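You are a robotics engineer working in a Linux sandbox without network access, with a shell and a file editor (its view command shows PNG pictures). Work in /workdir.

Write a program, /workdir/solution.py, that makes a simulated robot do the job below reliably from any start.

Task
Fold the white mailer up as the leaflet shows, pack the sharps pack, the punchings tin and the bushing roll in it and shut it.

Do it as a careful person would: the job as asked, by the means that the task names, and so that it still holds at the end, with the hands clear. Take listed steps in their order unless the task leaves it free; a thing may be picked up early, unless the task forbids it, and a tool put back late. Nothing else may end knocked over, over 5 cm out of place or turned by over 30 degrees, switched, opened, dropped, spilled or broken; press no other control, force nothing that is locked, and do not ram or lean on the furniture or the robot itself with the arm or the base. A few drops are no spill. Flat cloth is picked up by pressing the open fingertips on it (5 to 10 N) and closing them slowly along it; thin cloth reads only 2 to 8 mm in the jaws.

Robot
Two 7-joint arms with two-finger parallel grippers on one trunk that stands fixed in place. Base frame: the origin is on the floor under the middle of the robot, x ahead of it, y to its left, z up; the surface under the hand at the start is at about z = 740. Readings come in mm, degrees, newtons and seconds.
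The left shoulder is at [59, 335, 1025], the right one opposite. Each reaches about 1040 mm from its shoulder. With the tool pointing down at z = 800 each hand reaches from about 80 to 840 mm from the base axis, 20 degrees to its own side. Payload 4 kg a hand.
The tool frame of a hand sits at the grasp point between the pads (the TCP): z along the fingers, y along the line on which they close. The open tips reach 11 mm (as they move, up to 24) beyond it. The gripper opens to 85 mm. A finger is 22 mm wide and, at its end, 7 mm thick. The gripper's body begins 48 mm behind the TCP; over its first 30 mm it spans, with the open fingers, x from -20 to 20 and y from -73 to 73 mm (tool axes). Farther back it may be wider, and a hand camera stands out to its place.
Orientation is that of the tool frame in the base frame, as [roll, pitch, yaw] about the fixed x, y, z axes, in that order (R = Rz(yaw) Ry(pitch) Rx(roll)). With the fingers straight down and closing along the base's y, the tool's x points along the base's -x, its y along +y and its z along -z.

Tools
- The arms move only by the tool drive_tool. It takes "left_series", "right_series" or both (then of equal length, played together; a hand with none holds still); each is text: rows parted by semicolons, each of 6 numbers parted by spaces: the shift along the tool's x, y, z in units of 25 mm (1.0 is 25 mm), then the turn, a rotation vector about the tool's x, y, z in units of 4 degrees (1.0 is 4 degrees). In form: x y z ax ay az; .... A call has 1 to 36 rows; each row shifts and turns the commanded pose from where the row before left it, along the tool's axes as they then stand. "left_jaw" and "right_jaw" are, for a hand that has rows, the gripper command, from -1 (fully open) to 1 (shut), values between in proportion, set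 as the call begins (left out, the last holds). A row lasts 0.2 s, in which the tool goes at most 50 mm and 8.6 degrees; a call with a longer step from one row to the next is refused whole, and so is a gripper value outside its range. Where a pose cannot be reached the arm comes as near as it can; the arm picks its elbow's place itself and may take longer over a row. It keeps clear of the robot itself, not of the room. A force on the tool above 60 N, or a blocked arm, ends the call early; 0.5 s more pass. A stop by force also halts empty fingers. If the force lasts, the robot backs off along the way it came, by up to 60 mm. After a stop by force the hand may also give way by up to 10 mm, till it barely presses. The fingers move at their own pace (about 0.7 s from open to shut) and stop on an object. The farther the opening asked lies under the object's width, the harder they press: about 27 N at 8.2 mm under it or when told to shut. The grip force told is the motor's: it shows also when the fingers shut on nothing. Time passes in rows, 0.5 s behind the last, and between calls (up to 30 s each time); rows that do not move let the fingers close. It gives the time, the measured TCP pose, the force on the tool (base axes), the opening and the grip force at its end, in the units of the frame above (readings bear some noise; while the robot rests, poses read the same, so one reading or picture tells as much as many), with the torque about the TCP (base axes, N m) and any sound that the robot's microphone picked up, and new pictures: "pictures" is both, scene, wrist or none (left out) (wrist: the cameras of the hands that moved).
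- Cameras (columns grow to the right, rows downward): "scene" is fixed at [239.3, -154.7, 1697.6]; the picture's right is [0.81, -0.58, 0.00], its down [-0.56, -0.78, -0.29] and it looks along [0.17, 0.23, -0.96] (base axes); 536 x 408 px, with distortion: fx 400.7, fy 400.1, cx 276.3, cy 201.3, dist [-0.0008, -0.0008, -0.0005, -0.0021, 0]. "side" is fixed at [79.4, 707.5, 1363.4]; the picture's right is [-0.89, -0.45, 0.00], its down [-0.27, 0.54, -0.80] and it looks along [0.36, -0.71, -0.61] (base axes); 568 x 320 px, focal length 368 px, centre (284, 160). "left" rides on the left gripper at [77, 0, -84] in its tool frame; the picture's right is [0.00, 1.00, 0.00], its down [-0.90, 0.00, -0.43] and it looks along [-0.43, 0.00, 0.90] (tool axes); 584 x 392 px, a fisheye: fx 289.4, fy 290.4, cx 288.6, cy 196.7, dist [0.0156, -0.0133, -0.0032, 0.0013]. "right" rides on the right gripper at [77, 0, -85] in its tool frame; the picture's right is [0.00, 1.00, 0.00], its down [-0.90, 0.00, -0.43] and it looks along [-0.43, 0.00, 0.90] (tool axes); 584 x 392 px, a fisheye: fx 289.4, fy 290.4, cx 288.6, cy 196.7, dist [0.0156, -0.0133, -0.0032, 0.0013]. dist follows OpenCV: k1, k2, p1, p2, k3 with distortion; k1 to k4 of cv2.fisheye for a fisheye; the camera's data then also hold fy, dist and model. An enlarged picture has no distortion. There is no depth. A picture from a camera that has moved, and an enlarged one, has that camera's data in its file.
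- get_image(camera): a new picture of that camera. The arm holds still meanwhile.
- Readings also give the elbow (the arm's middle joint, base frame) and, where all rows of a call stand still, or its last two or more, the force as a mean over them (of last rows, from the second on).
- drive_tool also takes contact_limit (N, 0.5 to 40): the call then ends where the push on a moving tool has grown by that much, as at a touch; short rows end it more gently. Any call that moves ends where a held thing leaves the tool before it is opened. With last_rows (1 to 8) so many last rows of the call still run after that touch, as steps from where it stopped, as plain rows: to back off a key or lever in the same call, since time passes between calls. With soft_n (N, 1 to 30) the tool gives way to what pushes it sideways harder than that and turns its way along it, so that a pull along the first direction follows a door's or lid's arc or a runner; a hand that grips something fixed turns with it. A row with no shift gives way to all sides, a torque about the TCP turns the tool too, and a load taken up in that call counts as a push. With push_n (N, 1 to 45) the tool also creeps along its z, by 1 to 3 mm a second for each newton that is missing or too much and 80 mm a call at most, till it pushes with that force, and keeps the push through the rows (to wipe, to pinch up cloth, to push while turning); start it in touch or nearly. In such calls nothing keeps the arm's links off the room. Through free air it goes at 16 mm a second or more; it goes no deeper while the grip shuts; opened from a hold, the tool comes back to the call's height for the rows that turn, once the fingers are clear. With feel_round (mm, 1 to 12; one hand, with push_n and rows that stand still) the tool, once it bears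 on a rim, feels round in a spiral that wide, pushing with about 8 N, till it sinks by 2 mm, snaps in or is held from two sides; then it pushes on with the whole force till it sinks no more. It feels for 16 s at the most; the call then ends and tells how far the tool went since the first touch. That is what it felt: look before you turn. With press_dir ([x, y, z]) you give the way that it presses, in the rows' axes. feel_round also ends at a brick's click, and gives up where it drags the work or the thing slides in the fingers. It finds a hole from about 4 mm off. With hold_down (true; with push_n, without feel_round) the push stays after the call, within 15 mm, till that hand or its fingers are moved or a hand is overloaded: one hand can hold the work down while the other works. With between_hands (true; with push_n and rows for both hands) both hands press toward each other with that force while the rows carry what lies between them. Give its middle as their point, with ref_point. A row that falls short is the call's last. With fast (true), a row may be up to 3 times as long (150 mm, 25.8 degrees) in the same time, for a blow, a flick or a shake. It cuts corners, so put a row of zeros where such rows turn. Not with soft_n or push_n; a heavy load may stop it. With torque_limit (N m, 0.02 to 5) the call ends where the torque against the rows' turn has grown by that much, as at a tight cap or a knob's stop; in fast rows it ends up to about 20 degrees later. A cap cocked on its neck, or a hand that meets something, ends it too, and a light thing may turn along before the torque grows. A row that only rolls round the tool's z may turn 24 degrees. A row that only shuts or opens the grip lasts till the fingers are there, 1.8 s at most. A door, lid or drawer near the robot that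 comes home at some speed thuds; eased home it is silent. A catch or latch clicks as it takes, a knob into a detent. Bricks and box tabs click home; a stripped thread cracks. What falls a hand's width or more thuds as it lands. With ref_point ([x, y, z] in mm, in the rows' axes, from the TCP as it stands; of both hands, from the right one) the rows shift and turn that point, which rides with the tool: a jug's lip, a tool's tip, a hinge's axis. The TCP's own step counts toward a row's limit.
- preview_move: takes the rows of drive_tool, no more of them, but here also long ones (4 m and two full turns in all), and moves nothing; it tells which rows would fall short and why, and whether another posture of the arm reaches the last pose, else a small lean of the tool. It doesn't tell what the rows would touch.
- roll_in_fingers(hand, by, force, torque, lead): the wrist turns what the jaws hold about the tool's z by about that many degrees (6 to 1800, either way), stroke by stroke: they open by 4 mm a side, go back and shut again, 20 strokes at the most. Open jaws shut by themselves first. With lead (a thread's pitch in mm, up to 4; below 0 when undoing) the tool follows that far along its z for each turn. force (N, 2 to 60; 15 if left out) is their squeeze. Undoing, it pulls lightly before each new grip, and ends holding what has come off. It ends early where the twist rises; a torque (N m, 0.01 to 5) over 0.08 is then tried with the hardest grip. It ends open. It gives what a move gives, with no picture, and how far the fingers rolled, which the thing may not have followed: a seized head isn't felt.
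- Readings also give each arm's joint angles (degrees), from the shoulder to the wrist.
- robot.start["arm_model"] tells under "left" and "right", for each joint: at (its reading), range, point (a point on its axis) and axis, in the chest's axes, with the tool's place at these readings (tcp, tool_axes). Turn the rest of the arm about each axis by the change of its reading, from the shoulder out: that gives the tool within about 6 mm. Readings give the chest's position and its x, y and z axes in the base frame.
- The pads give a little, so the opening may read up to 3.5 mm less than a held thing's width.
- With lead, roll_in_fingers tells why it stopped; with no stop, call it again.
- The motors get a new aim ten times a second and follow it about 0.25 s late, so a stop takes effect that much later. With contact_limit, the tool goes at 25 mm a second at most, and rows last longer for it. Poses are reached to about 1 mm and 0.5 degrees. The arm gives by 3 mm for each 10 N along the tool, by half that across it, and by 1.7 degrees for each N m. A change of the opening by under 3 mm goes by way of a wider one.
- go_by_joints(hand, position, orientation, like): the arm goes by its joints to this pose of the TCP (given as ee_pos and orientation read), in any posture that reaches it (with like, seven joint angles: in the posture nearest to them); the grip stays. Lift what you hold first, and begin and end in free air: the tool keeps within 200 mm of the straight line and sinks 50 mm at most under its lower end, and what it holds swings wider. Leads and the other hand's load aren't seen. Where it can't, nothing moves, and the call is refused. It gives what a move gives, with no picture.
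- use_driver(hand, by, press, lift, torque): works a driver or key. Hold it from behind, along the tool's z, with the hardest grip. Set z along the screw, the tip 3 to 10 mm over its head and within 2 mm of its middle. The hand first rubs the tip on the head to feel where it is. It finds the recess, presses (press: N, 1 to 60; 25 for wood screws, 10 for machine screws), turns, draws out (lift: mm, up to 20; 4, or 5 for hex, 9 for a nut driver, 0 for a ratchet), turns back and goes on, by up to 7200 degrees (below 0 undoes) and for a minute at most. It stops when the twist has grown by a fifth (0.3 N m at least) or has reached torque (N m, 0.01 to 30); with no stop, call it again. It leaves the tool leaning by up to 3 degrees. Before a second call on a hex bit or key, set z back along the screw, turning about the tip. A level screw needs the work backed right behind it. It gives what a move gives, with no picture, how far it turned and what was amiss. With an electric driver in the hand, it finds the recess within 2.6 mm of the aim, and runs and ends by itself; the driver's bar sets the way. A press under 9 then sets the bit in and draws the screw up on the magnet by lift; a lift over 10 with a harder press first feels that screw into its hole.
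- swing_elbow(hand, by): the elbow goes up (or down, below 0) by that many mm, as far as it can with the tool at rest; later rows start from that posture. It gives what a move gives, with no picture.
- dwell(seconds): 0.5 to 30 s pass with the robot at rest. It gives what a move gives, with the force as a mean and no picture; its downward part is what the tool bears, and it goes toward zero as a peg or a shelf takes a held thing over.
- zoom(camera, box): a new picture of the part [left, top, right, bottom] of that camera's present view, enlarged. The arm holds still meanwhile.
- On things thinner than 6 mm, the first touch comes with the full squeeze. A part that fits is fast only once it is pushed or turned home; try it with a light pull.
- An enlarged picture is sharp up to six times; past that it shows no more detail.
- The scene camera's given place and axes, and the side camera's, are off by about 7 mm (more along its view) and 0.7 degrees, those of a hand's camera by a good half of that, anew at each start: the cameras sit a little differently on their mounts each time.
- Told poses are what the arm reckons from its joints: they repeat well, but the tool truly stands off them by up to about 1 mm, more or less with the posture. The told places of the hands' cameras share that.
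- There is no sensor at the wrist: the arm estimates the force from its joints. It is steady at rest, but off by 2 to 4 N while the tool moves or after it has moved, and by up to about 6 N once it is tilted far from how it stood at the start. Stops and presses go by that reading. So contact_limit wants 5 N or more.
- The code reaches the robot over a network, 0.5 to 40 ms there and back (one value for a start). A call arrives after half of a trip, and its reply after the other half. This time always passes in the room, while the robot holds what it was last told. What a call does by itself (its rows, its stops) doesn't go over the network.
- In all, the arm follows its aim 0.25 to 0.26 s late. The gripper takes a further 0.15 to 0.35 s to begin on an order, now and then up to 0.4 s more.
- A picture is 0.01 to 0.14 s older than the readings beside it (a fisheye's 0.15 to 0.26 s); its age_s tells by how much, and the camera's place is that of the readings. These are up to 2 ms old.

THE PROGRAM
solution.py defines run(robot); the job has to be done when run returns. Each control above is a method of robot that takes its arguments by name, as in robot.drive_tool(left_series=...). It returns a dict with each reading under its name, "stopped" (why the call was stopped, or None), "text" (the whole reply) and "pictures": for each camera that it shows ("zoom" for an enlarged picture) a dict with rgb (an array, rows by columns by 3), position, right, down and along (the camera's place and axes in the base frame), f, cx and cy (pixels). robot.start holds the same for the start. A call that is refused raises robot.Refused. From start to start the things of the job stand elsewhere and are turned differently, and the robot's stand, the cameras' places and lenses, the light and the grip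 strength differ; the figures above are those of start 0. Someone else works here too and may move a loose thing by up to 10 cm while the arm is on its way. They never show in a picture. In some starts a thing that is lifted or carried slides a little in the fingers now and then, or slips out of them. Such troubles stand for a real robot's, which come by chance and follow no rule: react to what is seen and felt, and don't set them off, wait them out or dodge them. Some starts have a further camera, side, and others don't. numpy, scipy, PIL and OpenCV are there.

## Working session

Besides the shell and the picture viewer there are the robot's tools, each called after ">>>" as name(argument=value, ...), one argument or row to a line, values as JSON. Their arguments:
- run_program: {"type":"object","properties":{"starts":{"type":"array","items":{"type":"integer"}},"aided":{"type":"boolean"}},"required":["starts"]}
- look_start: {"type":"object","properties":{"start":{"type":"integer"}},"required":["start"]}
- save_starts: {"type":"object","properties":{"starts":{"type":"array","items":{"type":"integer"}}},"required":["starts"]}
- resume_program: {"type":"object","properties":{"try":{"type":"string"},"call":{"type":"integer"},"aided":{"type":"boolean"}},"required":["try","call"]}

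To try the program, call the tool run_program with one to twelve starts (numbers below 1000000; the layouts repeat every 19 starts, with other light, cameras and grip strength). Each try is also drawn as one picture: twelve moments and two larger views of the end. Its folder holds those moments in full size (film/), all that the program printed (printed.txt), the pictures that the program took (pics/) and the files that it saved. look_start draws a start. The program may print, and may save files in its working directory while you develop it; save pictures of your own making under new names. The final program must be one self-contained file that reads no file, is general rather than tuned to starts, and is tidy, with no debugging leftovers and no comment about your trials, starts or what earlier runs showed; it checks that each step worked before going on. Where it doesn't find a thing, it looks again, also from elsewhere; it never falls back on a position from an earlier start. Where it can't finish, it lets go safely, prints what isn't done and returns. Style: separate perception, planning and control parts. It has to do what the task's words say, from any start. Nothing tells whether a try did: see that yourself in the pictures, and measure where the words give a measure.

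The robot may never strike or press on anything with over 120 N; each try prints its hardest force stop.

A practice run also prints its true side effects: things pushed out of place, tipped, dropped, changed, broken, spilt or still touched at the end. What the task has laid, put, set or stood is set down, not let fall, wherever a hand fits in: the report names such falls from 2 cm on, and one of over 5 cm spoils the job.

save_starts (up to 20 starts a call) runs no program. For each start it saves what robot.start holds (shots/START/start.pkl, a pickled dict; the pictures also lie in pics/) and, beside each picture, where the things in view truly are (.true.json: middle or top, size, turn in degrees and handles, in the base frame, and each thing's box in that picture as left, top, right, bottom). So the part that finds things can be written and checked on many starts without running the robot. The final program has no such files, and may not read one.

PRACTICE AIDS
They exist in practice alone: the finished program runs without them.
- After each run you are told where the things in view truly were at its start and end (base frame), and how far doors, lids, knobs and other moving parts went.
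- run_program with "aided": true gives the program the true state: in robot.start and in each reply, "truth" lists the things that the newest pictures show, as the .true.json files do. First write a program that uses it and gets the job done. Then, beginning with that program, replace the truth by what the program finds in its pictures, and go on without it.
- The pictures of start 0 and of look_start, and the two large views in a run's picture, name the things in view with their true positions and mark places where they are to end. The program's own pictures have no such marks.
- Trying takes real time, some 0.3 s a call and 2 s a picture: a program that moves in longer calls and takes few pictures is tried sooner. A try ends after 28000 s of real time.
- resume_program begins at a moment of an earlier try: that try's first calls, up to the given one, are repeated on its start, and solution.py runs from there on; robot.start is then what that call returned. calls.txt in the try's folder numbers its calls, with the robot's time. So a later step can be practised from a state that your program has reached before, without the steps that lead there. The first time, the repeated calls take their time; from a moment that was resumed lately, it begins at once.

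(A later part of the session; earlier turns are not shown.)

```bash
cd /workdir; cat src/a_geometry.py src/b_perception.py
```

```text
"""Folds the white mailer as its leaflet shows, packs the three things in it and shuts it.

Parts: geometry (the mailer's cut), perception (pictures to poses), planning (poses to paths),
control (paths to robot calls) and the job, which takes the leaflet's steps and checks each.
Units are mm, degrees and newtons. The mailer's frame has its origin on the table under the
middle of the floor panel, X to the right, Y toward the lid and Z up.
"""
import re
from collections import namedtuple
from functools import partial
from itertools import groupby

import cv2
import numpy as np
from scipy import ndimage
from scipy.spatial.transform import Rotation

# ---------------------------------------------------------------------------------------------
# Geometry
# ---------------------------------------------------------------------------------------------

TABLE_Z = 740.0
SIDES = {"left": -1, "right": 1}
EX, EY, EZ = np.eye(3)
WRIST = 310.0                      # behind the TCP

HALF_CARD = 1.4                    # half the card's thickness; creases lie in its middle plane
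FLOOR_X, FLOOR_Y = 93.2, 59.0      # half sizes of the floor
WALL, WALL_TOP, INNER_WALL = 58.0, 6.9, 54.3
EAR_X, WING_X, WING, LID, TUCK = 90.0, 82.2, 47.8, 114.7, 51.1

Panel = namedtuple("Panel", "parent hinge axis outline")
Item = namedtuple("Item", "name colour length width height")
Spot = namedtuple("Spot", "xy yaw")

PACK = Item("sharps pack", "green", 104.0, 38.0, 17.0)
TIN = Item("punchings tin", "blue", 48.0, 48.0, 18.0)
ROLL = Item("bushing roll", "red", 44.0, 44.0, 16.0)
ITEMS = (PACK, TIN, ROLL)


def vec(*values):
    return np.array(values, float)


def cos(angle):
    return np.cos(np.radians(angle))


def sin(angle):
    return np.sin(np.radians(angle))


def heading(azimuth):
    return vec(cos(azimuth), sin(azimuth), 0)


def wrap(angle, period=360):
    return (angle + period / 2) % period - period / 2


def norm(vectors):
    return np.linalg.norm(vectors, axis=-1)


def unit(vectors):
    return vectors / np.maximum(norm(vectors), 1e-9)[..., None]


def dot(a, b):
    return np.sum(a * b, axis=-1)


def turn(rotvec):
    return Rotation.from_rotvec(np.radians(rotvec)).as_matrix()


def rotvec_of(matrix):
    return np.degrees(Rotation.from_matrix(matrix).as_rotvec())


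def other(side):
    return "left" if side == "right" else "right"


def shoulder(side):
    return vec(59, -335 * SIDES[side], 1025)


def tip_depth(opening):
    """How far the fingertips reach beyond the TCP at this opening."""
    return np.sqrt(57.5 ** 2 - (opening / 2 - 5.7) ** 2) - 33.2


def cut_panels():
    """The panels of the flat blank, parents first. Outlines are convex and run anticlockwise."""
    panels = {}

    def add(name, parent, hinge, axis, points):
        outline = cv2.convexHull(np.float32(points))[:, 0].astype(float)
        panels[name] = Panel(parent, vec(*hinge, HALF_CARD), axis, outline)

    def about_y(half):
        return half + [(-x, y) for x, y in half]

    add("floor", None, (0, 0), EX, about_y([(FLOOR_X, -FLOOR_Y), (FLOOR_X, FLOOR_Y)]))
    add("front wall", "floor", (0, -FLOOR_Y), -EX, about_y([(EAR_X, -116.8), (EAR_X, -FLOOR_Y)]))
    add("back wall", "floor", (0, FLOOR_Y), EX, about_y([(EAR_X, FLOOR_Y), (EAR_X, 117)]))
    add("lid", "back wall", (0, 117), EX, about_y([(WING_X, 117), (WING_X, 231.7)]))
    add("tuck flap", "lid", (0, 231.7), EX,
        about_y([(77, 231.7), (77, 261), (75.3, 269.3), (70.6, 276.4), (63.5, 281.1), (55, 282.8)]))
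    ear = [(EAR_X, 62.4), (140.3, 62.4), (144, 66), (144, 99.1), (119, 112.6), (EAR_X, 114.7)]
    wing = [(WING_X, 119.6), (89, 120.8), (97.5, 125.1), (106, 133.1), (116.5, 147.1),
            (130, 167.9), (130, 207.1), (WING_X, 224.3)]
    strips = [("outer wall", [(FLOOR_X, FLOOR_Y), (96.7, 60.4), (151.2, 60.4)]),
              ("wall top", [(151.2, 56.1), (158.1, 56)]),
              ("inner wall", [(158.1, 56), (212.4, 52.9)])]
    for side, s in SIDES.items():
        for end, t in (("front", -1), ("back", 1)):
            add(f"{side} {end} ear", f"{end} wall", (s * EAR_X, 0), -s * EY,
                [(s * x, t * y) for x, y in ear])
        add(f"{side} lid wing", "lid", (s * WING_X, 0), -s * EY, [(s * x, y) for x, y in wing])
        parent = "floor"
        for strip, half in strips:
            add(f"{side} {strip}", parent, (s * half[0][0], 0), -s * EY,
                [(s * x, t * y) for x, y in half for t in (-1, 1)])
            parent = f"{side} {strip}"
    return panels


PANELS = cut_panels()


def depth_in(outline, points):
    """How far 2-D points lie inside a convex outline (below 0 outside it)."""
    along = unit(np.roll(outline, -1, axis=0) - outline)
    inward = np.column_stack([-along[:, 1], along[:, 0]])
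    return (points @ inward.T - dot(outline, inward)).min(axis=-1)


def sample_rims(spacing=5.0):
    """For each panel: points along its outline, their outward directions, and which are creases."""
    rims = {}
    for name, panel in PANELS.items():
        points, outward = [], []
        for a, b in zip(panel.outline, np.roll(panel.outline, -1, axis=0)):
            count = int(norm(b - a) / spacing)
            points += [vec(*(a + (b - a) * (i + 0.5) / count), HALF_CARD) for i in range(count)]
            outward += [np.cross(vec(*unit(b - a), 0), EZ)] * count
        points, outward = np.array(points), np.array(outward)
        beyond = (points + 0.5 * outward)[:, :2]
        crease = np.any([depth_in(p.outline, beyond) > 0 for p in PANELS.values()], axis=0)
        x, y = np.abs(points[:, 0]), points[:, 1]
        on_tab = (x > 212) & (np.abs(np.abs(y) - 31) < 14)
        in_notch = (y < -116) & (x < 14)
        plain = ~(on_tab | in_notch)
        rims[name] = points[plain], outward[plain], crease[plain]
    return rims


RIMS = sample_rims()


class Mailer(dict):
    """The mailer's state: "x", "y" and "yaw" of its frame, and each panel's fold angle."""

    def __missing__(self, panel):
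        return 0.0

    def but(self, changes):
        return Mailer({**self, **changes})

    @property
    def origin(self):
        return vec(self["x"], self["y"], TABLE_Z)

    @property
    def axes(self):
        return turn(self["yaw"] * EZ)

    def to_base(self, points):
        return np.asarray(points, float) @ self.axes.T + self.origin

    def to_local(self, points):
        return (np.asarray(points, float) - self.origin) @ self.axes

    def placements(self):
        """For each panel, the rotation and shift that take it from the flat cut to the base frame."""
        placed = {None: (self.axes, self.origin)}
        for name, panel in PANELS.items():
            rotation, shift = placed[panel.parent]
            folded = rotation @ turn(self[name] * panel.axis)
            placed[name] = folded, shift + (rotation - folded) @ panel.hinge
        del placed[None]
        return placed

    def outlines(self):
        return [np.insert(PANELS[name].outline, 2, HALF_CARD, axis=1) @ rotation.T + shift
                for name, (rotation, shift) in self.placements().items()]


def item_distance(item, spot, points):
    """Distance of 2-D points from an item's footprint (below 0 inside it)."""
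    local = (points - spot.xy) @ turn(spot.yaw * EZ)[:2, :2]
    if item.length == item.width:
        return norm(local) - item.width / 2
    excess = np.abs(local) - vec(item.length, item.width) / 2
    return norm(np.maximum(excess, 0)) + np.minimum(excess.max(axis=-1), 0)


# ---------------------------------------------------------------------------------------------
# Perception
# ---------------------------------------------------------------------------------------------

Desk = namedtuple("Desk", "near far right left")
Edges = namedtuple("Edges", "panel local point tangent card_side crease shaded")

WORKSPACE = ((50, 950), (-500, 650))
CAMERAS = {"scene": (0.7, 8.0), "left": (0.3, 4.0), "right": (0.3, 4.0)}   # likely errors


class Fit(namedtuple("Fit", "mailer support count")):
    """A fitted mailer, with the share and the number of its expected edges that the pictures show."""

    @property
    def merit(self):
        return self.count * (1.7 - 0.7 / max(self.support, 0.01))

    @property
    def sound(self):
        return self.support > 0.4 and self.count > 30


def grid(x_range, y_range, step):
    """Points over the table; rows run along the base's y, columns along its x."""
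    return np.stack(np.meshgrid(np.arange(*x_range, step), np.arange(*y_range, step)), axis=-1)


def ramp(values, zero, one):
    return np.clip((values - zero) / (one - zero), 0, 1)


def correlate(image, template):
    return cv2.filter2D(np.float32(image), -1, np.float32(template), borderType=cv2.BORDER_CONSTANT)


def robot_capsules(reading):
    """The arms and grippers as (end, end, radius), to tell what they hide from a camera."""
    capsules = []
    for hand in SIDES:
        axes = Rotation.from_euler("xyz", reading[f"{hand}_orientation"], degrees=True).as_matrix()
        tcp, elbow = vec(*reading[f"{hand}_ee_pos"]), vec(*reading[f"{hand}_elbow"])
        half, tip = reading[f"{hand}_width"] / 2, tip_depth(reading[f"{hand}_width"])
        parts = [((0, 0, -85), (0, 0, -160), 40), ((0, 0, -170), (0, 0, -WRIST), 55),
                 ((55, -30, -150), (55, 30, -150), 28), ((79, 0, -105), (79, 0, -112), 17)]
        for f in (-1, 1):
            joint = (0, f * (half + 17), tip - 52)
            parts += [((0, f * (half + 4), tip - 8), joint, 17), (joint, (0, f * 52, -70), 18)]
        capsules += [(tcp + axes @ a, tcp + axes @ b, radius) for a, b, radius in parts]
        capsules += [(tcp - WRIST * axes[:, 2], elbow, 55), (elbow, shoulder(hand), 60)]
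    return capsules


def tones_of(rgb):
    """Redness, yellowness and brightness, as logarithms: light and colour cast only shift them."""
    red, green, blue = np.log(np.float32(rgb) + 6).transpose(2, 0, 1)
    return np.dstack([red - green, green - blue, green])


def table_tone(rgb):
    """The tone of the brown desk in a picture that shows much of it."""
    tones = tones_of(rgb).reshape(-1, 3)
    brown = tones[np.all((tones > (0.07, 0.14, 4.4)) & (tones < (0.48, 0.50, 5.55)), axis=1)]
    if len(brown) < 500:
        return vec(0.19, 0.28, 4.9)
    warmth = brown[:, 0] + brown[:, 1]
    return np.median(brown[warmth > np.percentile(warmth, 75) - 0.15], axis=0)


class View:
    """A picture with its camera. `mount` is the camera's error: a small turn and a shift."""

    def __init__(self, camera, picture, mount, table, reading):
        self.camera, self.mount = camera, mount
        self.lens = {key: value for key, value in picture.items() if key != "rgb"}
        self.capsules = robot_capsules(reading)
        self.tones = np.float32(tones_of(picture["rgb"]) - table)

    def placement(self):
        axes = np.array([self.lens[key] for key in ("right", "down", "along")]).T
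        return self.lens["position"] + axes @ self.mount[3:], axes @ turn(self.mount[:3])

    def project(self, points):
        centre, axes = self.placement()
        x, y, z = np.moveaxis((points - centre) @ axes, -1, 0)
        dist = self.lens.get("dist")
        if self.lens.get("model") == "fisheye":
            off_axis = np.hypot(x, y) + 1e-9
            angle = np.minimum(np.arctan2(off_axis, z), 1.5)
            scale = angle * np.polyval([*dist[::-1], 1], angle ** 2) / off_axis
            x, y = x * scale, y * scale
        else:
            x, y = (np.clip(v / np.maximum(z, 1), -1.2, 1.2) for v in (x, y))
            if dist is not None:
                k1, k2, p1, p2, k3 = dist
                r2 = x * x + y * y
                radial = np.polyval([k3, k2, k1, 1], r2)
                x, y = (x * radial + 2 * p1 * x * y + p2 * (r2 + 2 * x * x),
                        y * radial + p1 * (r2 + 2 * y * y) + 2 * p2 * x * y)
        focal = self.lens["f"], self.lens.get("fy", self.lens["f"])
        return np.stack([x, y], axis=-1) * focal + (self.lens["cx"], self.lens["cy"])

    def sees(self, points):
        """Which points lie in the picture and not behind the robot."""
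        pixels = self.project(points)
        seen = np.all((pixels > 3) & (pixels < np.array(self.tones.shape[1::-1]) - 4), axis=-1)
        centre, axes = self.placement()
        rays, reach = unit(points - centre), norm(points - centre)
        if self.lens.get("model") == "fisheye":
            seen &= rays @ axes[:, 2] > cos(59)
        for a, b, radius in self.capsules:
            start, span = a - centre, b - a
            start_along, span_along = rays @ start, rays @ span
            share = (start_along * span_along - start @ span) / (span @ span - span_along ** 2 + 1e-6)
            nearest = start + np.clip(share, 0, 1)[..., None] * span
            along = dot(nearest, rays)
            seen &= (dot(nearest, nearest) - along ** 2 > radius ** 2) | (along < 0) | (along > reach)
        return seen

    def sample(self, pixels):
        return cv2.remap(self.tones, np.float32(pixels), None, cv2.INTER_LINEAR,
                         borderMode=cv2.BORDER_REPLICATE)

    def colours(self, xy, height=0.0):
        """How much each colour class shows at a grid of points this high over the table."""
        points = np.insert(np.float64(xy), 2, TABLE_Z + height, axis=-1)
        red, yellow, bright = np.moveaxis(self.sample(self.project(points)), -1, 0)
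        warm, lit = red + yellow, ramp(bright, -1.1, -0.7)
        off_table = np.maximum(np.abs(warm), np.abs(red - yellow))
        classes = {
            "seen": 1.0,
            "table": ramp(off_table, 0.22, 0.12) * lit,
            "pale": ramp(warm, -0.10, -0.22) * ramp(bright, -0.6, -0.25) * ramp(red, -0.42, -0.32),
            "red": ramp(red, 0.3, 0.6),
            "green": ramp(red, -0.22, -0.38) * ramp(yellow, -0.40, -0.28),
            "blue": ramp(yellow + 0.15 * np.clip(bright, -1.2, 0), -0.33, -0.55) * ramp(red, 0.0, -0.15),
        }
        seen = self.sees(points)
        return {name: np.float32(share * seen) for name, share in classes.items()}


def distance_to_card(placed, centre, targets):
    """How far rays from the centre through the targets run before they meet a panel."""
    rays, nearest = unit(targets - centre), np.full(len(targets), np.inf)
    for name, (rotation, shift) in placed.items():
        start, local = (centre - shift) @ rotation, rays @ rotation
        length = (HALF_CARD - start[2]) / np.where(np.abs(local[:, 2]) < 1e-6, 1e-6, local[:, 2])
        inside = depth_in(PANELS[name].outline, start[:2] + length[:, None] * local[:, :2]) > 0
        nearest = np.where(inside & (length > 0), np.minimum(nearest, length), nearest)
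    return nearest


def expected_edges(view, mailer, panels=PANELS):
    """Where this view should show white card beside the table or beside a brown cut edge."""
    centre, placed, parts = view.placement()[0], mailer.placements(), []
    for name in panels:
        (points, outward, crease), (rotation, shift) = RIMS[name], placed[name]
        parts.append((np.full(len(points), list(PANELS).index(name)), points @ rotation.T + shift,
                      outward @ rotation.T, np.tile(rotation[:, 2], (len(points), 1)), crease))
    panel, middle, outward, normal, crease = (np.concatenate(part) for part in zip(*parts))
    to_camera = unit(centre - middle)
    roof = normal[:, 2] < -0.7                     # outside up, so brighter than the walls round it
    normal = normal * np.sign(dot(normal, to_camera))[:, None]
    tangent = np.cross(normal, outward)
    across = unit(np.cross(tangent, to_camera))    # from the panel's face over its edge

    def card_at(offset):
        return np.isfinite(distance_to_card(placed, centre, middle + offset * across))

    in_sight = view.sees(middle) & (distance_to_card(placed, centre, middle) > norm(middle - centre) - 2)
    cut_shows = ~crease & (dot(outward, to_camera) > 0.3)
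    card_before, card_beyond = card_at(-4), card_at(2) | card_at(5)
    near = in_sight & card_before & (cut_shows | ~card_beyond | roof & crease)
    far = in_sight & cut_shows & card_at(4)
    near_point = middle + HALF_CARD * np.where(crease[:, None], across, normal)
    point = np.concatenate([near_point[near], (middle - HALF_CARD * normal)[far]])
    index = np.concatenate([np.flatnonzero(near), np.flatnonzero(far)])
    rotations, shifts = (np.array(part)[panel[index]] for part in zip(*placed.values()))
    return Edges(panel[index], np.einsum("nji,nj->ni", rotations, point - shifts), point,
                 tangent[index], np.concatenate([-across[near], across[far]]),
                 crease[index], normal[index, 2] < 0.3)


def edge_contrast(view, edges, offsets):
    """How well the picture shows each edge at these offsets (mm) toward its card side."""
    pixel = view.project(edges.point)
    along = view.project(edges.point + edges.tangent) - pixel
    step = view.project(edges.point + edges.card_side) - pixel
    normal = unit(along[:, ::-1] * (1, -1))
    step = normal * dot(step, normal)[:, None]
    line = pixel[:, None] + offsets[:, None] * step[:, None]
    gap = 1.3 * unit(step)[:, None]
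    jump = np.mean([view.sample(line + shift * along[:, None] + gap)
                    - view.sample(line + shift * along[:, None] - gap)
                    for shift in (-3, -1.5, 0, 1.5, 3)], axis=0)
    brighter = np.where((edges.shaded & edges.crease)[:, None], 0.3 * np.abs(jump[..., 2]), 0.5 * jump[..., 2])
    return (1 + 0.6 * edges.shaded[:, None]) * (brighter - jump[..., 0] - jump[..., 1]), line, step


class Eyes:
    """Takes pictures and finds the mailer, the free part of the desk and the things in them."""

    def __init__(self, robot):
        self.robot = robot
        self.mounts = {camera: np.zeros(6) for camera in CAMERAS}
        self.tables = {camera: table_tone(robot.start["pictures"][camera]["rgb"]) for camera in CAMERAS}

    def look(self, reading, cameras=CAMERAS):
        return [View(camera, self.robot.get_image(camera=camera)["pictures"][camera],
                     self.mounts[camera], self.tables[camera], reading) for camera in cameras]

    def fit(self, views, mailer, freedom, reaches=(6, 4, 2.5, 2), calibrate=()):
        """Fits the mailer's edges to the views. `freedom` gives the entries of its state that may
        change, each with its likely error. So may the mounts of the cameras to `calibrate`."""
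        keys = list(freedom)
        cameras = sorted({view.camera for view in views} & set(calibrate))
        sigma = np.concatenate([list(freedom.values())]
                               + [np.repeat(CAMERAS[camera], 3) for camera in cameras])
        prior = np.concatenate([[mailer[key] for key in keys], np.zeros(6 * len(cameras))])
        values = first = np.concatenate([prior[:len(keys)]] + [self.mounts[camera] for camera in cameras])

        def adopt(trial):
            for camera, mount in zip(cameras, trial[len(keys):].reshape(-1, 6)):
                self.mounts[camera][:] = mount
            return mailer.but(dict(zip(keys, trial)))

        def misses(trial, matches):
            rotations, shifts = (np.array(part) for part in zip(*adopt(trial).placements().values()))
            return np.concatenate([
                dot(view.project(np.einsum("nij,nj->ni", rotations[e.panel], e.local)
                                 + shifts[e.panel]) - found, gauge)
                for view, e, found, gauge, _ in matches])

        for reach in reaches:
            matches = [match for view in views for match in self.match(view, adopt(values), reach)]
            if not matches:
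                return Fit(mailer, 0.0, 0)
            clear = np.concatenate([match[-1] for match in matches])
            miss = misses(values, matches)
            slopes = np.column_stack([(misses(values + 0.01 * nudge, matches) - miss) / 0.01
                                      for nudge in np.eye(len(values))])
            change = np.zeros(len(values))
            for _ in range(5):
                weight = 0.3 * clear / (1 + ((miss + slopes @ change) / (0.7 * reach)) ** 2) ** 2
                change = np.linalg.solve((slopes.T * weight) @ slopes + np.diag(sigma ** -2.0),
                                         (prior - values) / sigma ** 2 - (slopes.T * weight) @ miss)
            values = values + change
        agree = (np.abs(misses(values, matches)) < 1.5) & (clear > 0.5)
        fit = Fit(adopt(values), float(agree.mean()), int(agree.sum()))
        if not fit.sound:
            adopt(first)
        return fit

    @staticmethod
    def match(view, mailer, reach):
        """Pairs each expected edge with the clearest one within reach in the picture."""
        edges = expected_edges(view, mailer)
        if len(edges.point):
            offsets = np.arange(-reach, reach + 0.1, 0.2)
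            contrast, line, step = edge_contrast(view, edges, offsets)
            rows = np.arange(len(line))
            best = np.argmax(contrast * (1 - 0.4 * (offsets / reach) ** 2), axis=1)
            gauge = unit(step) / np.hypot(0.5, 0.5 * norm(step))[:, None]
            yield view, edges, line[rows, best], gauge, ramp(contrast[rows, best], 0.06, 0.2)

    @staticmethod
    def likeliest(views, mailer, options):
        """The mailer with that one of these sets of fold angles at which its edges show best."""
        moved = []
        for name, panel in PANELS.items():
            if name in options[0] or panel.parent in moved:
                moved.append(name)
        scores = np.zeros(len(options))
        for i, option in enumerate(options):
            for view in views:
                edges = expected_edges(view, mailer.but(option), moved)
                if len(edges.point):
                    contrast = edge_contrast(view, edges, np.linspace(-1.5, 1.5, 7))[0].max(axis=1)
                    scores[i] += np.sum(ramp(contrast, 0.05, 0.35) - 0.25)
        return mailer.but(options[np.argmax(scores)])

    def follow(self, views, mailer, loose, options=()):
        """Fits a mailer that has moved little. `loose` are the panels that may have swung a bit;
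        `options` are the sets of fold angles in which the last step may have left it."""
        freedom = {"x": 5, "y": 5, "yaw": 2, **dict.fromkeys(loose, 5)}
        fit = self.fit(views, mailer, freedom)
        if options:
            rival = self.fit(views, self.likeliest(views, fit.mailer, options), freedom)
            if rival.merit > fit.merit + 10:
                return rival
        return fit

    def locate(self, views, mailer, swing, calibrate=()):
        """Finds a mailer that may lie anywhere, turned by up to this much."""
        return self.settle(views, self.search(views, mailer, mailer["yaw"] + np.arange(-swing, swing, 4.0)), calibrate)

    def settle(self, views, rough, calibrate):
        return self.fit(views, rough, {"x": 20, "y": 20, "yaw": 5}, (16, 12, 8, 5, 3, 2, 2), calibrate)

    @staticmethod
    def search(views, mailer, yaws, step=6.0):
        """The rough place of the mailer, folded as it is, from its white shape on the table."""
        cells, patch = grid(*WORKSPACE, step), 60
        evidence = []
        for view in views:
            colours = view.colours(cells)
            evidence.append(colours["pale"] - colours["table"])
        best = -np.inf, mailer
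        for yaw in yaws:
            trial, score = mailer.but({"yaw": yaw}), 0
            for view, image in zip(views, evidence):
                centre, shape = view.placement()[0], np.zeros((2 * patch + 1,) * 2, np.uint8)
                for outline in trial.outlines():
                    stretch = (centre[2] - TABLE_Z) / np.maximum(centre[2] - outline[:, 2:], 10)
                    shadow = (centre + (outline - centre) * stretch - trial.origin)[:, :2]
                    cv2.fillConvexPoly(shape, np.int32(np.round(shadow / step + patch)), 1)
                ring = cv2.dilate(shape, np.ones((9, 9), np.uint8)) - shape
                score = score + correlate(image, shape / max(shape.sum(), 1) - ring / max(ring.sum(), 1))
            x, y = cells[np.unravel_index(np.argmax(score), score.shape)]
            if score.max() > best[0]:
                best = score.max(), trial.but({"x": x, "y": y})
        return best[1]

    @staticmethod
    def desk(views, mailer, step=5.0):
        """The bounds of the bare table round the flat blank, up to its edges and the leaflet."""
        cells = grid(*WORKSPACE, step)
        colours = [view.colours(cells) for view in views]
        bare = sum(c["table"] for c in colours) > 0.45 * np.maximum(sum(c["seen"] for c in colours), 1)
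        blank = np.any([depth_in(outline[:, :2], cells) > -15 for outline in mailer.outlines()], axis=0)
        labels = ndimage.label(ndimage.binary_opening(bare | blank, iterations=2))[0]
        free = ndimage.binary_fill_holes(labels == np.bincount(labels[blank]).argmax())
        x, y = np.where(free[..., None], cells, np.nan).transpose(2, 0, 1)
        rows, columns = free.sum(axis=1) * step > 250, free.sum(axis=0) * step > 350
        return Desk(near=np.percentile(np.nanmin(x[rows], axis=1), 60),
                    far=np.percentile(np.nanmax(x[rows], axis=1), 35),
                    right=np.percentile(np.nanmin(y[:, columns], axis=0), 75),
                    left=np.percentile(np.nanmax(y[:, columns], axis=0), 50))

    @staticmethod
    def find(views, item, centre, span, step, floor=0.0):
        """The spot within the span round the centre where the item lies flat, and how sure that is."""
        cells = grid(*zip(centre - span, centre + span), step)
        half = step * np.ceil((item.length / 2 + 22) / step)
        patch = grid((-half, half + step / 2), (-half, half + step / 2), step)
        labelled = item is not ROLL
        colours = [view.colours(cells, floor + item.height * (0.9 if labelled else 0.6)) for view in views]
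        seen = np.maximum(sum(c["seen"] for c in colours), 1)
        own, pale, table = (sum(c[name] for c in colours) / seen for name in (item.colour, "pale", "table"))
        best = None, 0.0
        for yaw in np.arange(0, 180, 2 * step) if item.length > item.width else [0.0]:
            distance = item_distance(item, Spot(np.zeros(2), yaw), patch)

            def mean(image, low, high):
                band = ramp(distance, low - step / 2, low + step / 2) * ramp(distance, high + step / 2, high - step / 2)
                return correlate(image, band / band.sum())

            face = mean(np.maximum(0.5 * own, pale) if labelled else own, -99, -5)
            rim = np.maximum(mean(own, -3.5, 0), 0.4 * mean(table, 7, 14) ** 8) ** 0.5
            score = face * rim * (1 - mean(table, -99, 0)) * (1 - mean(own, 4 * labelled, 14)) ** 2
            if score.max() > best[1]:
                best = Spot(cells[np.unravel_index(np.argmax(score), score.shape)], yaw), float(score.max())
        return best

    def find_near(self, views, item, xy, within=25.0):
        spot, score = self.find(views, item, xy, vec(1, 1) * (item.length / 2 + within + 20), 1.0)
        return spot if score > 0.25 and norm(spot.xy - xy) < within else None

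    def find_on_desk(self, views, item, desk):
        low, high = vec(desk.near - 30, desk.right), vec(desk.far + 30, desk.left + 10)
        spot, score = self.find(views, item, (low + high) / 2, (high - low) / 2, 2.5)
        return spot if score > 0.3 else None
```

```bash
cd /workdir; cat src/c_planning.py
```

```text
# ---------------------------------------------------------------------------------------------
# Planning
# ---------------------------------------------------------------------------------------------

Pose = namedtuple("Pose", "position axes")

TIP = vec(0, 0, 24)                # the middle of the shut fingertips, in the tool's frame
FINGER_X, FINGER_Y = 11.0, 7.0     # a fingertip's half width and its thickness
HOVER = 4.0                        # a pressing finger starts this far over the card
GRIP_HEIGHT = 4.0                  # of the fingertips over the foot of a gripped item
SQUARE_YAW = -90.0                 # the lid points away from the robot
NOTCH = vec(144, 60.4, 0)          # between an ear's end and a side of the flat blank
CAMERA_AZIMUTHS = np.arange(95, 275, 10.0)

# The open gripper fits only into the middle of the box: each item is set down there, and those
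# that would be in the next one's way are then pushed in a direction, up to a distance.
BERTHS = {PACK: Spot(vec(0, 2), 180.0), TIN: Spot(vec(-20, -18), 270.0), ROLL: Spot(vec(22, -16), 270.0)}
PUSHES = {PACK: (vec(0, 1), 32.0), TIN: (vec(-1, 0), 46.0)}


def tool(camera, lean=0.0, toward=0.0):
    """Tool axes: fingers down, the camera at one azimuth, the wrist leaning toward another."""
    return turn(lean * heading(toward + 90)) @ turn(camera * EZ) @ np.diag([1.0, -1, -1])


def edgewise(along, outward, slant):
    """Tool axes with the pads parallel to a flap, the wrist `slant` off its crease's direction."""
    z = -(along * cos(slant) + outward * sin(slant))
    x = along * sin(slant) - outward * cos(slant)
    return np.column_stack([x, np.cross(z, x), z])


def lowest_tip(axes):
    """The point of the shut fingertips that meets a level surface first."""
    return TIP - vec(FINGER_X, FINGER_Y, 0) * np.clip(20 * axes[2], -1, 1)


def shifted(pose, shift):
    return Pose(pose.position + shift, pose.axes)


def backed(pose, distance):
    return shifted(pose, -distance * pose.axes[:, 2])


def raised(pose, height):
    return shifted(pose, height * EZ)


class Plan:
    """Paths for the work on one side of the mailer; the left side is the right one mirrored.
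    The hand of that side works while the other holds the mailer down."""

    def __init__(self, mailer, side):
        self.mailer, self.side, self.sign = mailer, side, SIDES[side]
        self.axes = mailer.axes @ np.diag([self.sign, 1, 1])

    def pose(self, point, axes, ref=TIP):
        """The pose that puts the tool's point `ref` at this point of the mailer's frame."""
        axes = self.axes @ axes
        position = self.mailer.origin + self.axes @ vec(*point) - axes @ ref
        return Pose(position, axes @ np.diag([1, self.sign, 1]))

    def local(self, spot):
        x, y, _ = self.mailer.to_local([*spot.xy, 0])
        return Spot(vec(self.sign * x, y), self.sign * (spot.yaw - self.mailer["yaw"]))

    def cramped(self, pose):
        """Whether the wrist would come so near the shoulder that the elbow can hardly bend enough."""
        return norm(backed(pose, WRIST).position - shoulder(self.side)) < 245

    # Looking and holding

    def standby(self):
        """Clear of the mailer, with all of it in the hand's camera."""
        return self.pose((190, -30, 110), tool(180, 42))

    def way_to_standby(self, pose):
        """First up, then out to the hand's own side."""
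        tip = (pose.position + pose.axes @ TIP - self.mailer.origin) @ self.axes
        up = raised(pose, max(90 - tip[2], 0))
        return [up, shifted(up, max(140 - tip[0], 0) * self.axes[:, 0]), self.standby()]

    def viewpoints(self):
        """Far apart and turned against each other, so that the camera's errors show."""
        return [self.pose((125, -50, 110), tool(95, 10)), self.pose((125, 200, 110), tool(180, 10)),
                self.pose((125, 170, 110), tool(262, 10)), self.standby()]

    def over_side(self):
        return self.pose((170, 15, 70), tool(265))

    def hold(self, place):
        """The other hand's pose just over a place, its opening and the force with which it presses."""
        if place == "on the far side wall":
            point = (-FLOOR_X - HALF_CARD, 0, WALL + 2 * HALF_CARD + HOVER)
            return self.pose(point, tool(180, 16, 180), vec(-4, 0, tip_depth(70))), 70, self.axes @ vec(4, 0, -30)
        xy, axes, bias = {"behind the front wall": ((0, 15), tool(90, 30, 120), -4 * EY),
                          "on the lid": ((-25, 185), tool(90, 25, 180), 4 * EX),
                          "out of the back wall's way": ((-10, -32), tool(-85, 17, -90), 0),
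                          "on the floor": ((-25, 0), tool(0, 30, 180), 0)}[place]
        return self.pose((*xy, 2 * HALF_CARD + HOVER), axes, lowest_tip(axes)), 0, self.axes @ (bias - 36 * EZ)

    # Front and back wall

    def edge_lift(self, hinge, outward, length, top, axes, ref, push):
        """A fingertip bears on a flat panel's edge and carries it up round the crease.
        Gives the way there, the stroke and the way off."""
        def at(radius, height):
            return self.pose(vec(*hinge, height) + radius * heading(outward), axes, ref)

        stroke = [at(length + 6, -0.5), at(length, -0.9), at(length - push, -1.8)]
        stroke += [at((length - push) * cos(a), (length - push / 3) * sin(a)) for a in range(4, top + 1, 4)]
        return [at(length + 7, 40), at(length + 7, 8)], stroke, [at(length + 5, length * sin(top) - 3)]

    def front_lift(self, push):
        return self.edge_lift((25, -FLOOR_Y), -90, WALL, 64, tool(270), TIP - FINGER_X * EX, push)

    def wing_lift(self, push):
        return self.edge_lift((WING_X, 188), 0, WING, 76, tool(180), TIP + FINGER_X * EX, push)

    def front_overfold(self, top):
        """A fingertip goes under the lifted front wall and bends it far inward, so that it
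        springs back to upright. Gives the way in and the way out."""
        def at(out, height):
            return self.pose((25, -FLOOR_Y - out, height), tool(270), TIP - FINGER_X * EX)

        def on_wall(a):
            return at(47 * cos(a) + HALF_CARD * sin(a), 47 * sin(a) + HALF_CARD * (1 - cos(a)))

        under = min(self.mailer["front wall"], 27)
        way_in = [at(64, 70), at(63, WALL * sin(under) - 12)]
        way_in += [at(53 * cos(a), WALL * sin(a) - 11) for a in np.linspace(under, 90, 8)]
        way_in += [on_wall(a) for a in np.linspace(99, top, 9)]
        return way_in, [on_wall(a) for a in (120, 100, 80, 70)] + [at(41, 80)]

    def wing_handle(self, wing, back, lid):
        """The jaws on the lid's wing, at these folds of the wing, the back wall and the lid."""
        point, axes = vec(104, 173, HALF_CARD), edgewise(EY, EX, 80)
        for name, angle in (("right lid wing", wing), ("lid", lid), ("back wall", back)):
            panel = PANELS[name]
            rotation = turn(angle * panel.axis)
            point, axes = panel.hinge + rotation @ (point - panel.hinge), rotation @ axes
        return self.pose(point, axes)

    def back_overfold(self, top):
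        """Held by its wing, the lid levers the back wall up and far inward, then back to upright."""
        back, lid = self.mailer["back wall"], self.mailer["lid"]
        wing = 48 if back < 15 else self.mailer[f"{self.side} lid wing"]
        way_in = [self.wing_handle(wing * min(1, 1.25 * (1 - t)), back + t * (90 - back), lid)
                  for t in np.linspace(0, 1, 2 + int(abs(90 - back) / 6.5))]
        way_in += [self.wing_handle(0, a, min(lid, 0.97 * (90 - a))) for a in np.linspace(96, top, 13)]
        return way_in, [self.wing_handle(0, 90 + 48 * t, -32 - 18 * t) for t in np.linspace(1, 0, 7)]

    # Ears and wings: one finger sweeps the flap round, then the jaws crease it against its panel.

    @staticmethod
    def crease_opening(angle):
        return 30 * np.tan(np.radians(180 - angle)) + 2 * HALF_CARD

    def ear_fold(self, end, opening, top):
        """Gives the way there, the sweep, the pose for creasing and the way off."""
        t, axes, height = 1 if end == "back" else -1, tool(180, 15), 28
        if end == "back" or self.cramped(self.pose((126, -124, height), axes)):
            axes, height = tool(180, 66), 38       # from the side, under the lid's wing

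        def at(out, inward, up=0.0, width=opening):
            point = (EAR_X + out, t * (FLOOR_Y - inward + width / 2), height + up)
            return self.pose(point, axes, vec(FINGER_X, 0, tip_depth(width)))

        way_there = [at(110, -48, 70), at(70, -48, 10), at(36, -48)]
        sweep = [at(*p) for p in ((37, -19), (38, -2), (31, 12), (22, 20), (10, 25), (1, 27), (-10, 28), (-30, 30))]
        gap = self.crease_opening(top)
        return way_there, sweep, at(-30, gap - HALF_CARD, 0, gap), [at(-28, 32), at(25, 33), at(80, 30, 60)]

    def lid_frame(self, tilt):
        """The lid's hinge, its direction and its inner normal, tilted forward from upright."""
        back = self.mailer["back wall"]
        hinge = vec(0, FLOOR_Y + WALL * cos(back), HALF_CARD + WALL * sin(back))
        return hinge, vec(0, -sin(tilt), cos(tilt)), vec(0, -cos(tilt), -sin(tilt))

    @property
    def lid_tilt(self):
        return self.mailer["back wall"] + self.mailer["lid"] - 90

    def wing_grip(self, angle, tilt):
        hinge, along, normal = self.lid_frame(tilt)
        outward = EX * cos(angle) + normal * sin(angle)
        return self.pose(hinge + WING_X * EX + 68 * along + 26 * outward, edgewise(along, outward, 50))

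    def wing_fold(self, opening, top):
        """Gives the way there, the sweep, the pose for creasing and the way off."""
        hinge, along, normal = self.lid_frame(self.lid_tilt + 3)
        axes = edgewise(along, EX, 50)

        def at(out, inward, width=opening):
            point = hinge + (WING_X + out) * EX + 70 * along + (inward - width / 2) * normal
            return self.pose(point, axes, vec(FINGER_X, 0, tip_depth(width)))

        sweep = [at(*p) for p in ((20, 25), (10, 29), (0, 30), (-12, 28), (-30, 26))]
        gap = self.crease_opening(top)
        return [at(70, 50), at(55, 25)], sweep, at(-30, gap - HALF_CARD, gap), [at(-28, 32), at(-10, 34), at(70, 34)]

    def tuck_grip(self, angle, tilt):
        hinge, along, normal = self.lid_frame(tilt)
        outward = along * cos(angle) + normal * sin(angle)
        return self.pose(hinge + LID * along + 34 * outward + 12 * EX, edgewise(outward, EX, 60))

    # Side walls

    def inner_finger(self, point, lean=0.0, opening=0.0, behind_pad=0.0, across=0.0):
        """Places the tip of the finger nearer the box's middle, with the jaws across the wall."""
        ref = vec(across, opening / 2 + behind_pad, tip_depth(opening))
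        return self.pose(point, tool(270, lean), ref)

    def shoulder_lift(self, push):
        """Lifts the outer wall by the step in its edge; lifted by its end, only the inner wall
        would bend. Gives the way there, the stroke and the way off."""
        def at(*point):
            return self.inner_finger(point, behind_pad=FINGER_Y, across=-FINGER_X)

        step, radius = FLOOR_X + WALL, WALL - push
        stroke = [at(160, -62, -0.5), at(158, -53, -0.7), at(step, -53, -0.9), at(step - push, -53, -1.8)]
        stroke += [at(FLOOR_X + radius * cos(a), -53, (WALL - 3) * sin(a)) for a in range(4, 53, 4)]
        way_off = [at(138, -62, 39), at(150, -85, 44), at(190, -85, 80), self.over_side()]
        return [self.over_side(), at(160, -65, 40), at(160, -65, 8)], stroke, way_off

    @staticmethod
    def on_inner_wall(outer, rolled, radius):
        """A point on the inner wall's face, with the outer wall up and the rest rolled this far."""
        def along(angle):
            return vec(cos(angle), 0, sin(angle))

        return (vec(FLOOR_X, 0, HALF_CARD) + WALL * along(outer) + WALL_TOP * along(outer + rolled / 2)
                + radius * along(outer + rolled) + HALF_CARD * along(outer + rolled - 90))

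    def side_raise(self):
        """The shut fingers go under the lifted side and bend it up farther."""
        def at(point, lean=45):
            return self.inner_finger(point, lean, behind_pad=FINGER_Y)

        start = np.clip(self.mailer[f"{self.side} outer wall"], 13, 20)
        arc = [self.on_inner_wall(a, 0, INNER_WALL) - (10, 0, 13) for a in np.linspace(start, 66, 7)]
        way_there = [at((225, 0, 70)), at((224, 0, arc[0][2] + 8)), at((212, 0, arc[0][2] - 3))]
        return way_there, [at(p) for p in arc], [at(self.on_inner_wall(a, 0, 35), 40) for a in (60, 45)]

    def side_roll(self, opening):
        """The open jaws stand the side up and roll its inner wall over the ears, to level."""
        keys = [(35, 0, 30), (45, 0, 26), (60, 0, 26), (75, 0, 26), (90, 0, 26), (90, 15, 26),
                (90, 30, 26), (90, 45, 26), (90, 55, 30), (90, 65, 35), (90, 72, 40)]
        path = [self.inner_finger(self.on_inner_wall(*key), 30, opening, FINGER_Y) for key in keys]
        return path + [self.inner_finger(self.on_inner_wall(90, rolled, 35), lean, opening)
                       for rolled, lean in ((82, 28), (92, 28), (100, 24))]

    def side_regrip(self, opening):
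        """The open jaws take a rolled side that has sprung out and stand it up again."""
        start = self.mailer[f"{self.side} outer wall"]
        path = [self.inner_finger(self.on_inner_wall(outer, 100, 35), 114 - outer, opening)
                for outer in np.linspace(np.clip(start, 45, 85), 90, 6)]
        return [backed(path[0], 50)] + path

    def side_close(self):
        """Openings and poses at which the jaws, astride the wall, close its two halves."""
        stages = []
        for rolled, lean in ((112, 16), (124, 8), (136, 2), (148, 0)):
            point = self.on_inner_wall(90, rolled, 36)
            opening = (FLOOR_X + HALF_CARD - point[0]) / cos(lean)
            stages.append((opening, self.inner_finger(point - EX, lean, opening)))
        return stages + [(23, self.astride(23, 24))]

    def astride(self, opening, height):
        return self.inner_finger((FLOOR_X + HALF_CARD - opening, 0, height), 0, opening)

    def over_tabs(self):
        return self.pose((88.5, 0, WALL + 2 * HALF_CARD + HOVER), tool(270))

    # Packing

    def grasp(self, spot, height, width):
        """Fingertips this high on both sides of a local spot, the camera toward its yaw."""
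        return self.pose((*spot.xy, height), tool(spot.yaw), vec(0, 0, tip_depth(width)))

    def gate(self, camera, height, width):
        """Beside the box and in front of its open lid: every way to or from the box leads here."""
        return self.grasp(Spot(vec(190, -30), camera), height, width)

    def way_to_gate(self, spot, camera, height, width):
        aside = Spot(vec(max(spot.xy[0], 190), spot.xy[1]), spot.yaw)
        return [self.grasp(spot, height, width), self.grasp(aside, height, width), self.gate(camera, height, width)]

    def obstacles(self, desk, spots):
        """The open box, the desk's borders and the items, as blocks at local spots."""
        blocks = [(Item("lid", None, 170, 110, 230), Spot(vec(0, 125), 0))]
        for s in (-1, 1):
            blocks += [(Item("wall", None, 190, 3, 61), Spot(vec(0, s * 62), 0)),
                       (Item("wall", None, 10, 124, 61), Spot(vec(s * 90, 0), 0)),
                       (Item("wing", None, 8, 40, 155), Spot(vec(s * 81, 62), 0))]
        beyond = [(Item("leaflet", None, 400, 2000, 300), Spot(vec(desk.far + 215, 0), 0)),
                  (Item("case", None, 2000, 400, 30), Spot(vec(0, desk.right - 205), 0))]
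        return blocks + [(block, self.local(spot)) for block, spot in beyond + list(spots.items())]

    @staticmethod
    def gripper_room(spot, opening, blocks):
        """The least distance between the blocks and a gripper that reaches down at a local spot."""
        parts = [(80, 0, 105, 20), (-40, 0, 105, 16), (0, 0, 100, 42)]
        for s in (-1, 1):
            parts += [(55, 30 * s, 160, 25), (0, s * (opening / 2 + 18), 50, 13), (0, s * (opening / 2 + 9), 25, 10)]
            parts += [(x, s * (opening / 2 + 5), 0, 6) for x in (-6, 6)]
        parts = np.array(parts)
        xy = spot.xy + parts[:, :2] @ turn(spot.yaw * EZ)[:2, :2].T
        return min(np.min((item_distance(block, place, xy) - parts[:, 3])[parts[:, 2] < block.height])
                   for block, place in blocks)

    def choose_grasp(self, item, spot, blocks, liked):
        """The local spot and the opening with which the item is best taken, and the room there."""
        place = self.local(spot)
        azimuths = CAMERA_AZIMUTHS if item.length == item.width else [185 + wrap(place.yaw - 185, 180)]
        options = []
        for azimuth in azimuths:
            for spare in (7, 14, 24):
                grasp = Spot(place.xy, azimuth)
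                room = self.gripper_room(grasp, item.width + spare, blocks)
                merit = min(room, spare / 2) - 0.01 * abs(azimuth - liked)
                options.append((merit, grasp, item.width + spare, room))
        return max(options, key=lambda option: option[0])[1:]

    def choose_berth(self, item, blocks):
        """The local spot nearest to the item's own at which the gripper can set it down, or None."""
        liked = BERTHS[item]
        for xy in sorted(grid((-26, 27), (-26, 33), 2).reshape(-1, 2), key=lambda xy: norm(xy - liked.xy)):
            berth = Spot(xy, liked.yaw)
            rooms = [item_distance(block, place, item_rim(item, berth)).min() for block, place in blocks]
            if min(*rooms, self.gripper_room(berth, item.width + 6, blocks)) > 1:
                return berth
        return None

    def shortfall(self, item, spot):
        """How far an item in the box has yet to slide, so that the next finds room."""
        way, goal = PUSHES.get(item, (vec(0, 0), 0))
        return goal - way @ self.local(spot).xy

    def push(self, item, spot):
        """The shut fingers, leaning away from the other hand, slide an item in the box aside.
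        Gives the way there, the pose behind the item and the stroke with the way off."""
        way, place = PUSHES[item][0], self.local(spot)
        behind = np.max((place.xy - item_rim(item, place)) @ way) + np.abs(way) @ (FINGER_Y, FINGER_X)

        def at(travel, height):
            return self.pose((*(place.xy + (travel - behind) * way), height), tool(270, 12))

        travel = self.shortfall(item, spot)
        return [self.gate(270, 90, 0), at(-5, 90)], at(-5, 13), [at(travel, 13), at(travel - 6, 15), at(travel - 6, 90)]

    # Lid

    def lid_finger(self, point, which, opening):
        """Places the tip of the front (-1) or the rear (1) finger, with the jaws along the lid."""
        ref = vec(-FINGER_X, which * (opening + FINGER_Y) / 2, tip_depth(opening))
        return self.pose(point, tool(180, 25), ref)

    def on_tuck_flap(self, tilt, tuck, radius):
        """Where the middle of a fingertip is that bears on the flap this far from its crease."""
        hinge, along, _ = self.lid_frame(tilt)
        _, flap, inward = self.lid_frame(tilt + tuck)
        return hinge + LID * along + radius * flap - (HALF_CARD + FINGER_Y / 2 * abs(flap[2])) * inward

    def lid_open(self):
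        """The shut fingers push a half-shut lid back by the edge of its flap."""
        tilts = [*np.linspace(self.lid_tilt, -50, 12), -30, -10, 10]
        arc = [self.on_tuck_flap(tilt, self.mailer["tuck flap"], TUCK) - 20 * EZ for tilt in tilts]
        points = [arc[0] + (160, -30, 0), arc[0] - 30 * EY, *arc, arc[-1] + (160, -30, 0)]
        return [self.lid_finger(point, 1, 0) for point in points]

    def lid_close(self, opening):
        """The front finger brings the lid over by its tuck flap and, as the lid's spring resists,
        draws the flap in behind the front wall. Gives the way there and the stroke."""
        def at(tilt, tuck, aside=0.0):
            both_bear = (opening - 3 * HALF_CARD) * cos(tilt) / sin(tuck)
            return self.lid_finger(self.on_tuck_flap(tilt, tuck, min(28, both_bear)) + aside * EX, -1, opening)

        start = self.lid_tilt - 10
        keys = [*np.linspace((start, 50), (50, 68), 12), (53, 78), (55, 88), (57, 98), (58, 106),
                (60, 112), (64, 112), (68, 108), (72, 102)]
        return [at(start, 50, 160), at(start, 50)], [at(*key) for key in keys]

    def lid_press(self, opening):
        """The rear finger presses the tucked lid level, the front one clear of the box.
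        Gives the stroke and the way off."""
        def at(aside, height):
            return self.lid_finger((aside, opening - FLOOR_Y - 11, height), 1, opening)

        return [at(0, 76), at(0, WALL)], [at(0, 190), at(130, 190)]


def item_rim(item, spot):
    """Points round an item's footprint."""
    angles = np.arange(0, 360, 15)
    rim = np.column_stack([cos(angles), sin(angles)])
    if item.length > item.width:
        rim /= np.abs(rim).max(axis=1, keepdims=True)
    return spot.xy + (rim * (item.length / 2, item.width / 2)) @ turn(spot.yaw * EZ)[:2, :2].T


def blank_route(mailer, goal, desk):
    """States along which the flat blank slides to the goal within the desk's bounds."""
    swing = np.clip(wrap(goal["yaw"] - mailer["yaw"]), -110, 110)
    route = []
    for t in np.linspace(0, 1, 4 + int(abs(swing) / 4)):
        state = mailer.but({key: (1 - t) * mailer[key] + t * goal[key] for key in "xy"})
        state["yaw"] = mailer["yaw"] + t * swing
        corners = np.vstack(state.outlines())[:, :2]
        inward = (np.maximum(vec(desk.near - 70, desk.right + 5) - corners.min(axis=0), 0)
                  + np.minimum(vec(desk.far - 5, desk.left + 10) - corners.max(axis=0), 0))
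        route.append(state.but({"x": state["x"] + inward[0], "y": state["y"] + inward[1]}))
    return [mailer] + route


def working_room(route, item, spot):
    """How far an item is from the sliding blank, and from the fingers that will work round it."""
    rim = item_rim(item, spot)
    room = min(-depth_in(outline[:, :2], rim).max() - 6 for state in route[1::2] + route[-1:]
               for outline in state.outlines())
    for state in route:
        for signs in cage_corners(route[:1] + route[-1:]).values():
            room = min(room, item_distance(item, spot, state.to_base((NOTCH + 18) * signs)[:2]) - 20)
    for x, y, radius in ((165, -73, 22), (148, 188, 22), (140, 130, 32), (222, 0, 20), (25, -135, 20)):
        for s in (-1, 1):
            room = min(room, item_distance(item, spot, route[-1].to_base([s * x, y, 0])[:2]) - radius)
    return room


def work_place(mailer, desk, spots):
    """Where the blank is best folded: square to the robot, in reach, with room round it."""
    x = min(max(405, desk.near + 122), desk.far - 295)
    highest = min(desk.left - 245, 175)
    options = [mailer.but({"x": x, "y": y, "yaw": SQUARE_YAW}) for y in highest - np.arange(0, 150, 10)]

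    def merit(state):
        rooms = [working_room([state], item, spot) for item, spot in spots.items()]
        return min(rooms + [30]) - 0.05 * abs(state["y"] - 100)

    return max(options, key=merit)


def parking_spot(item, route, desk, spots):
    """A free place for an item that lies in the blank's way."""
    def merit(spot):
        rim = item_rim(item, spot)
        rooms = [item_distance(thing, place, rim).min() - 15 for thing, place in spots.items() if thing is not item]
        return min(rooms + [working_room(route, item, spot), 25]) - 0.02 * norm(spot.xy - spots[item].xy)

    cells = grid((desk.near + 70, min(desk.far - 70, 680)), (desk.right + 65, route[-1]["y"] - 200), 25)
    return max((Spot(xy, 180.0) for xy in cells.reshape(-1, 2)), key=merit)


def cage_corners(route):
    """For each hand a notch of the blank (as signs of X and Y), so that the two lie diagonally
    opposite and the hands keep to their own sides along the route."""
    def spread(signs):
        return min(-(state.axes @ (NOTCH * signs))[1] for state in route)

    signs = max((vec(x, y, 0) for x in (1, -1) for y in (-1, 1)), key=spread)
    return {hand: s * signs for hand, s in SIDES.items()}


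def cage_pose(state, hand, signs, gap, height=0.0):
    """The shut fingers in the notch between an ear and a side, this far from both edges."""
    lean = np.clip((norm(state.to_base(NOTCH * signs)[:2] - shoulder(hand)[:2]) - 670) / 5, 0, 15)
    inward = 90 + 90 * signs[0]
    point = (NOTCH + (gap, gap + FINGER_Y, 0)) * signs + height * EZ
    return Plan(state, "right").pose(point, tool(inward, lean, inward), TIP + FINGER_X * EX)


def lookouts(mailer, desk):
    """Poses from which the right hand's camera sees the desk, or clears the fixed cameras' view."""
    places = [(desk.far - 130, desk.right + 110), (max(desk.near + 100, 340), desk.right + 60),
              (mailer["x"], mailer["y"] - 150), (mailer["x"] + 150, mailer["y"] - 220)]
    return [Pose(vec(x, y, TABLE_Z + 230), tool(90)) for x, y in places]
```

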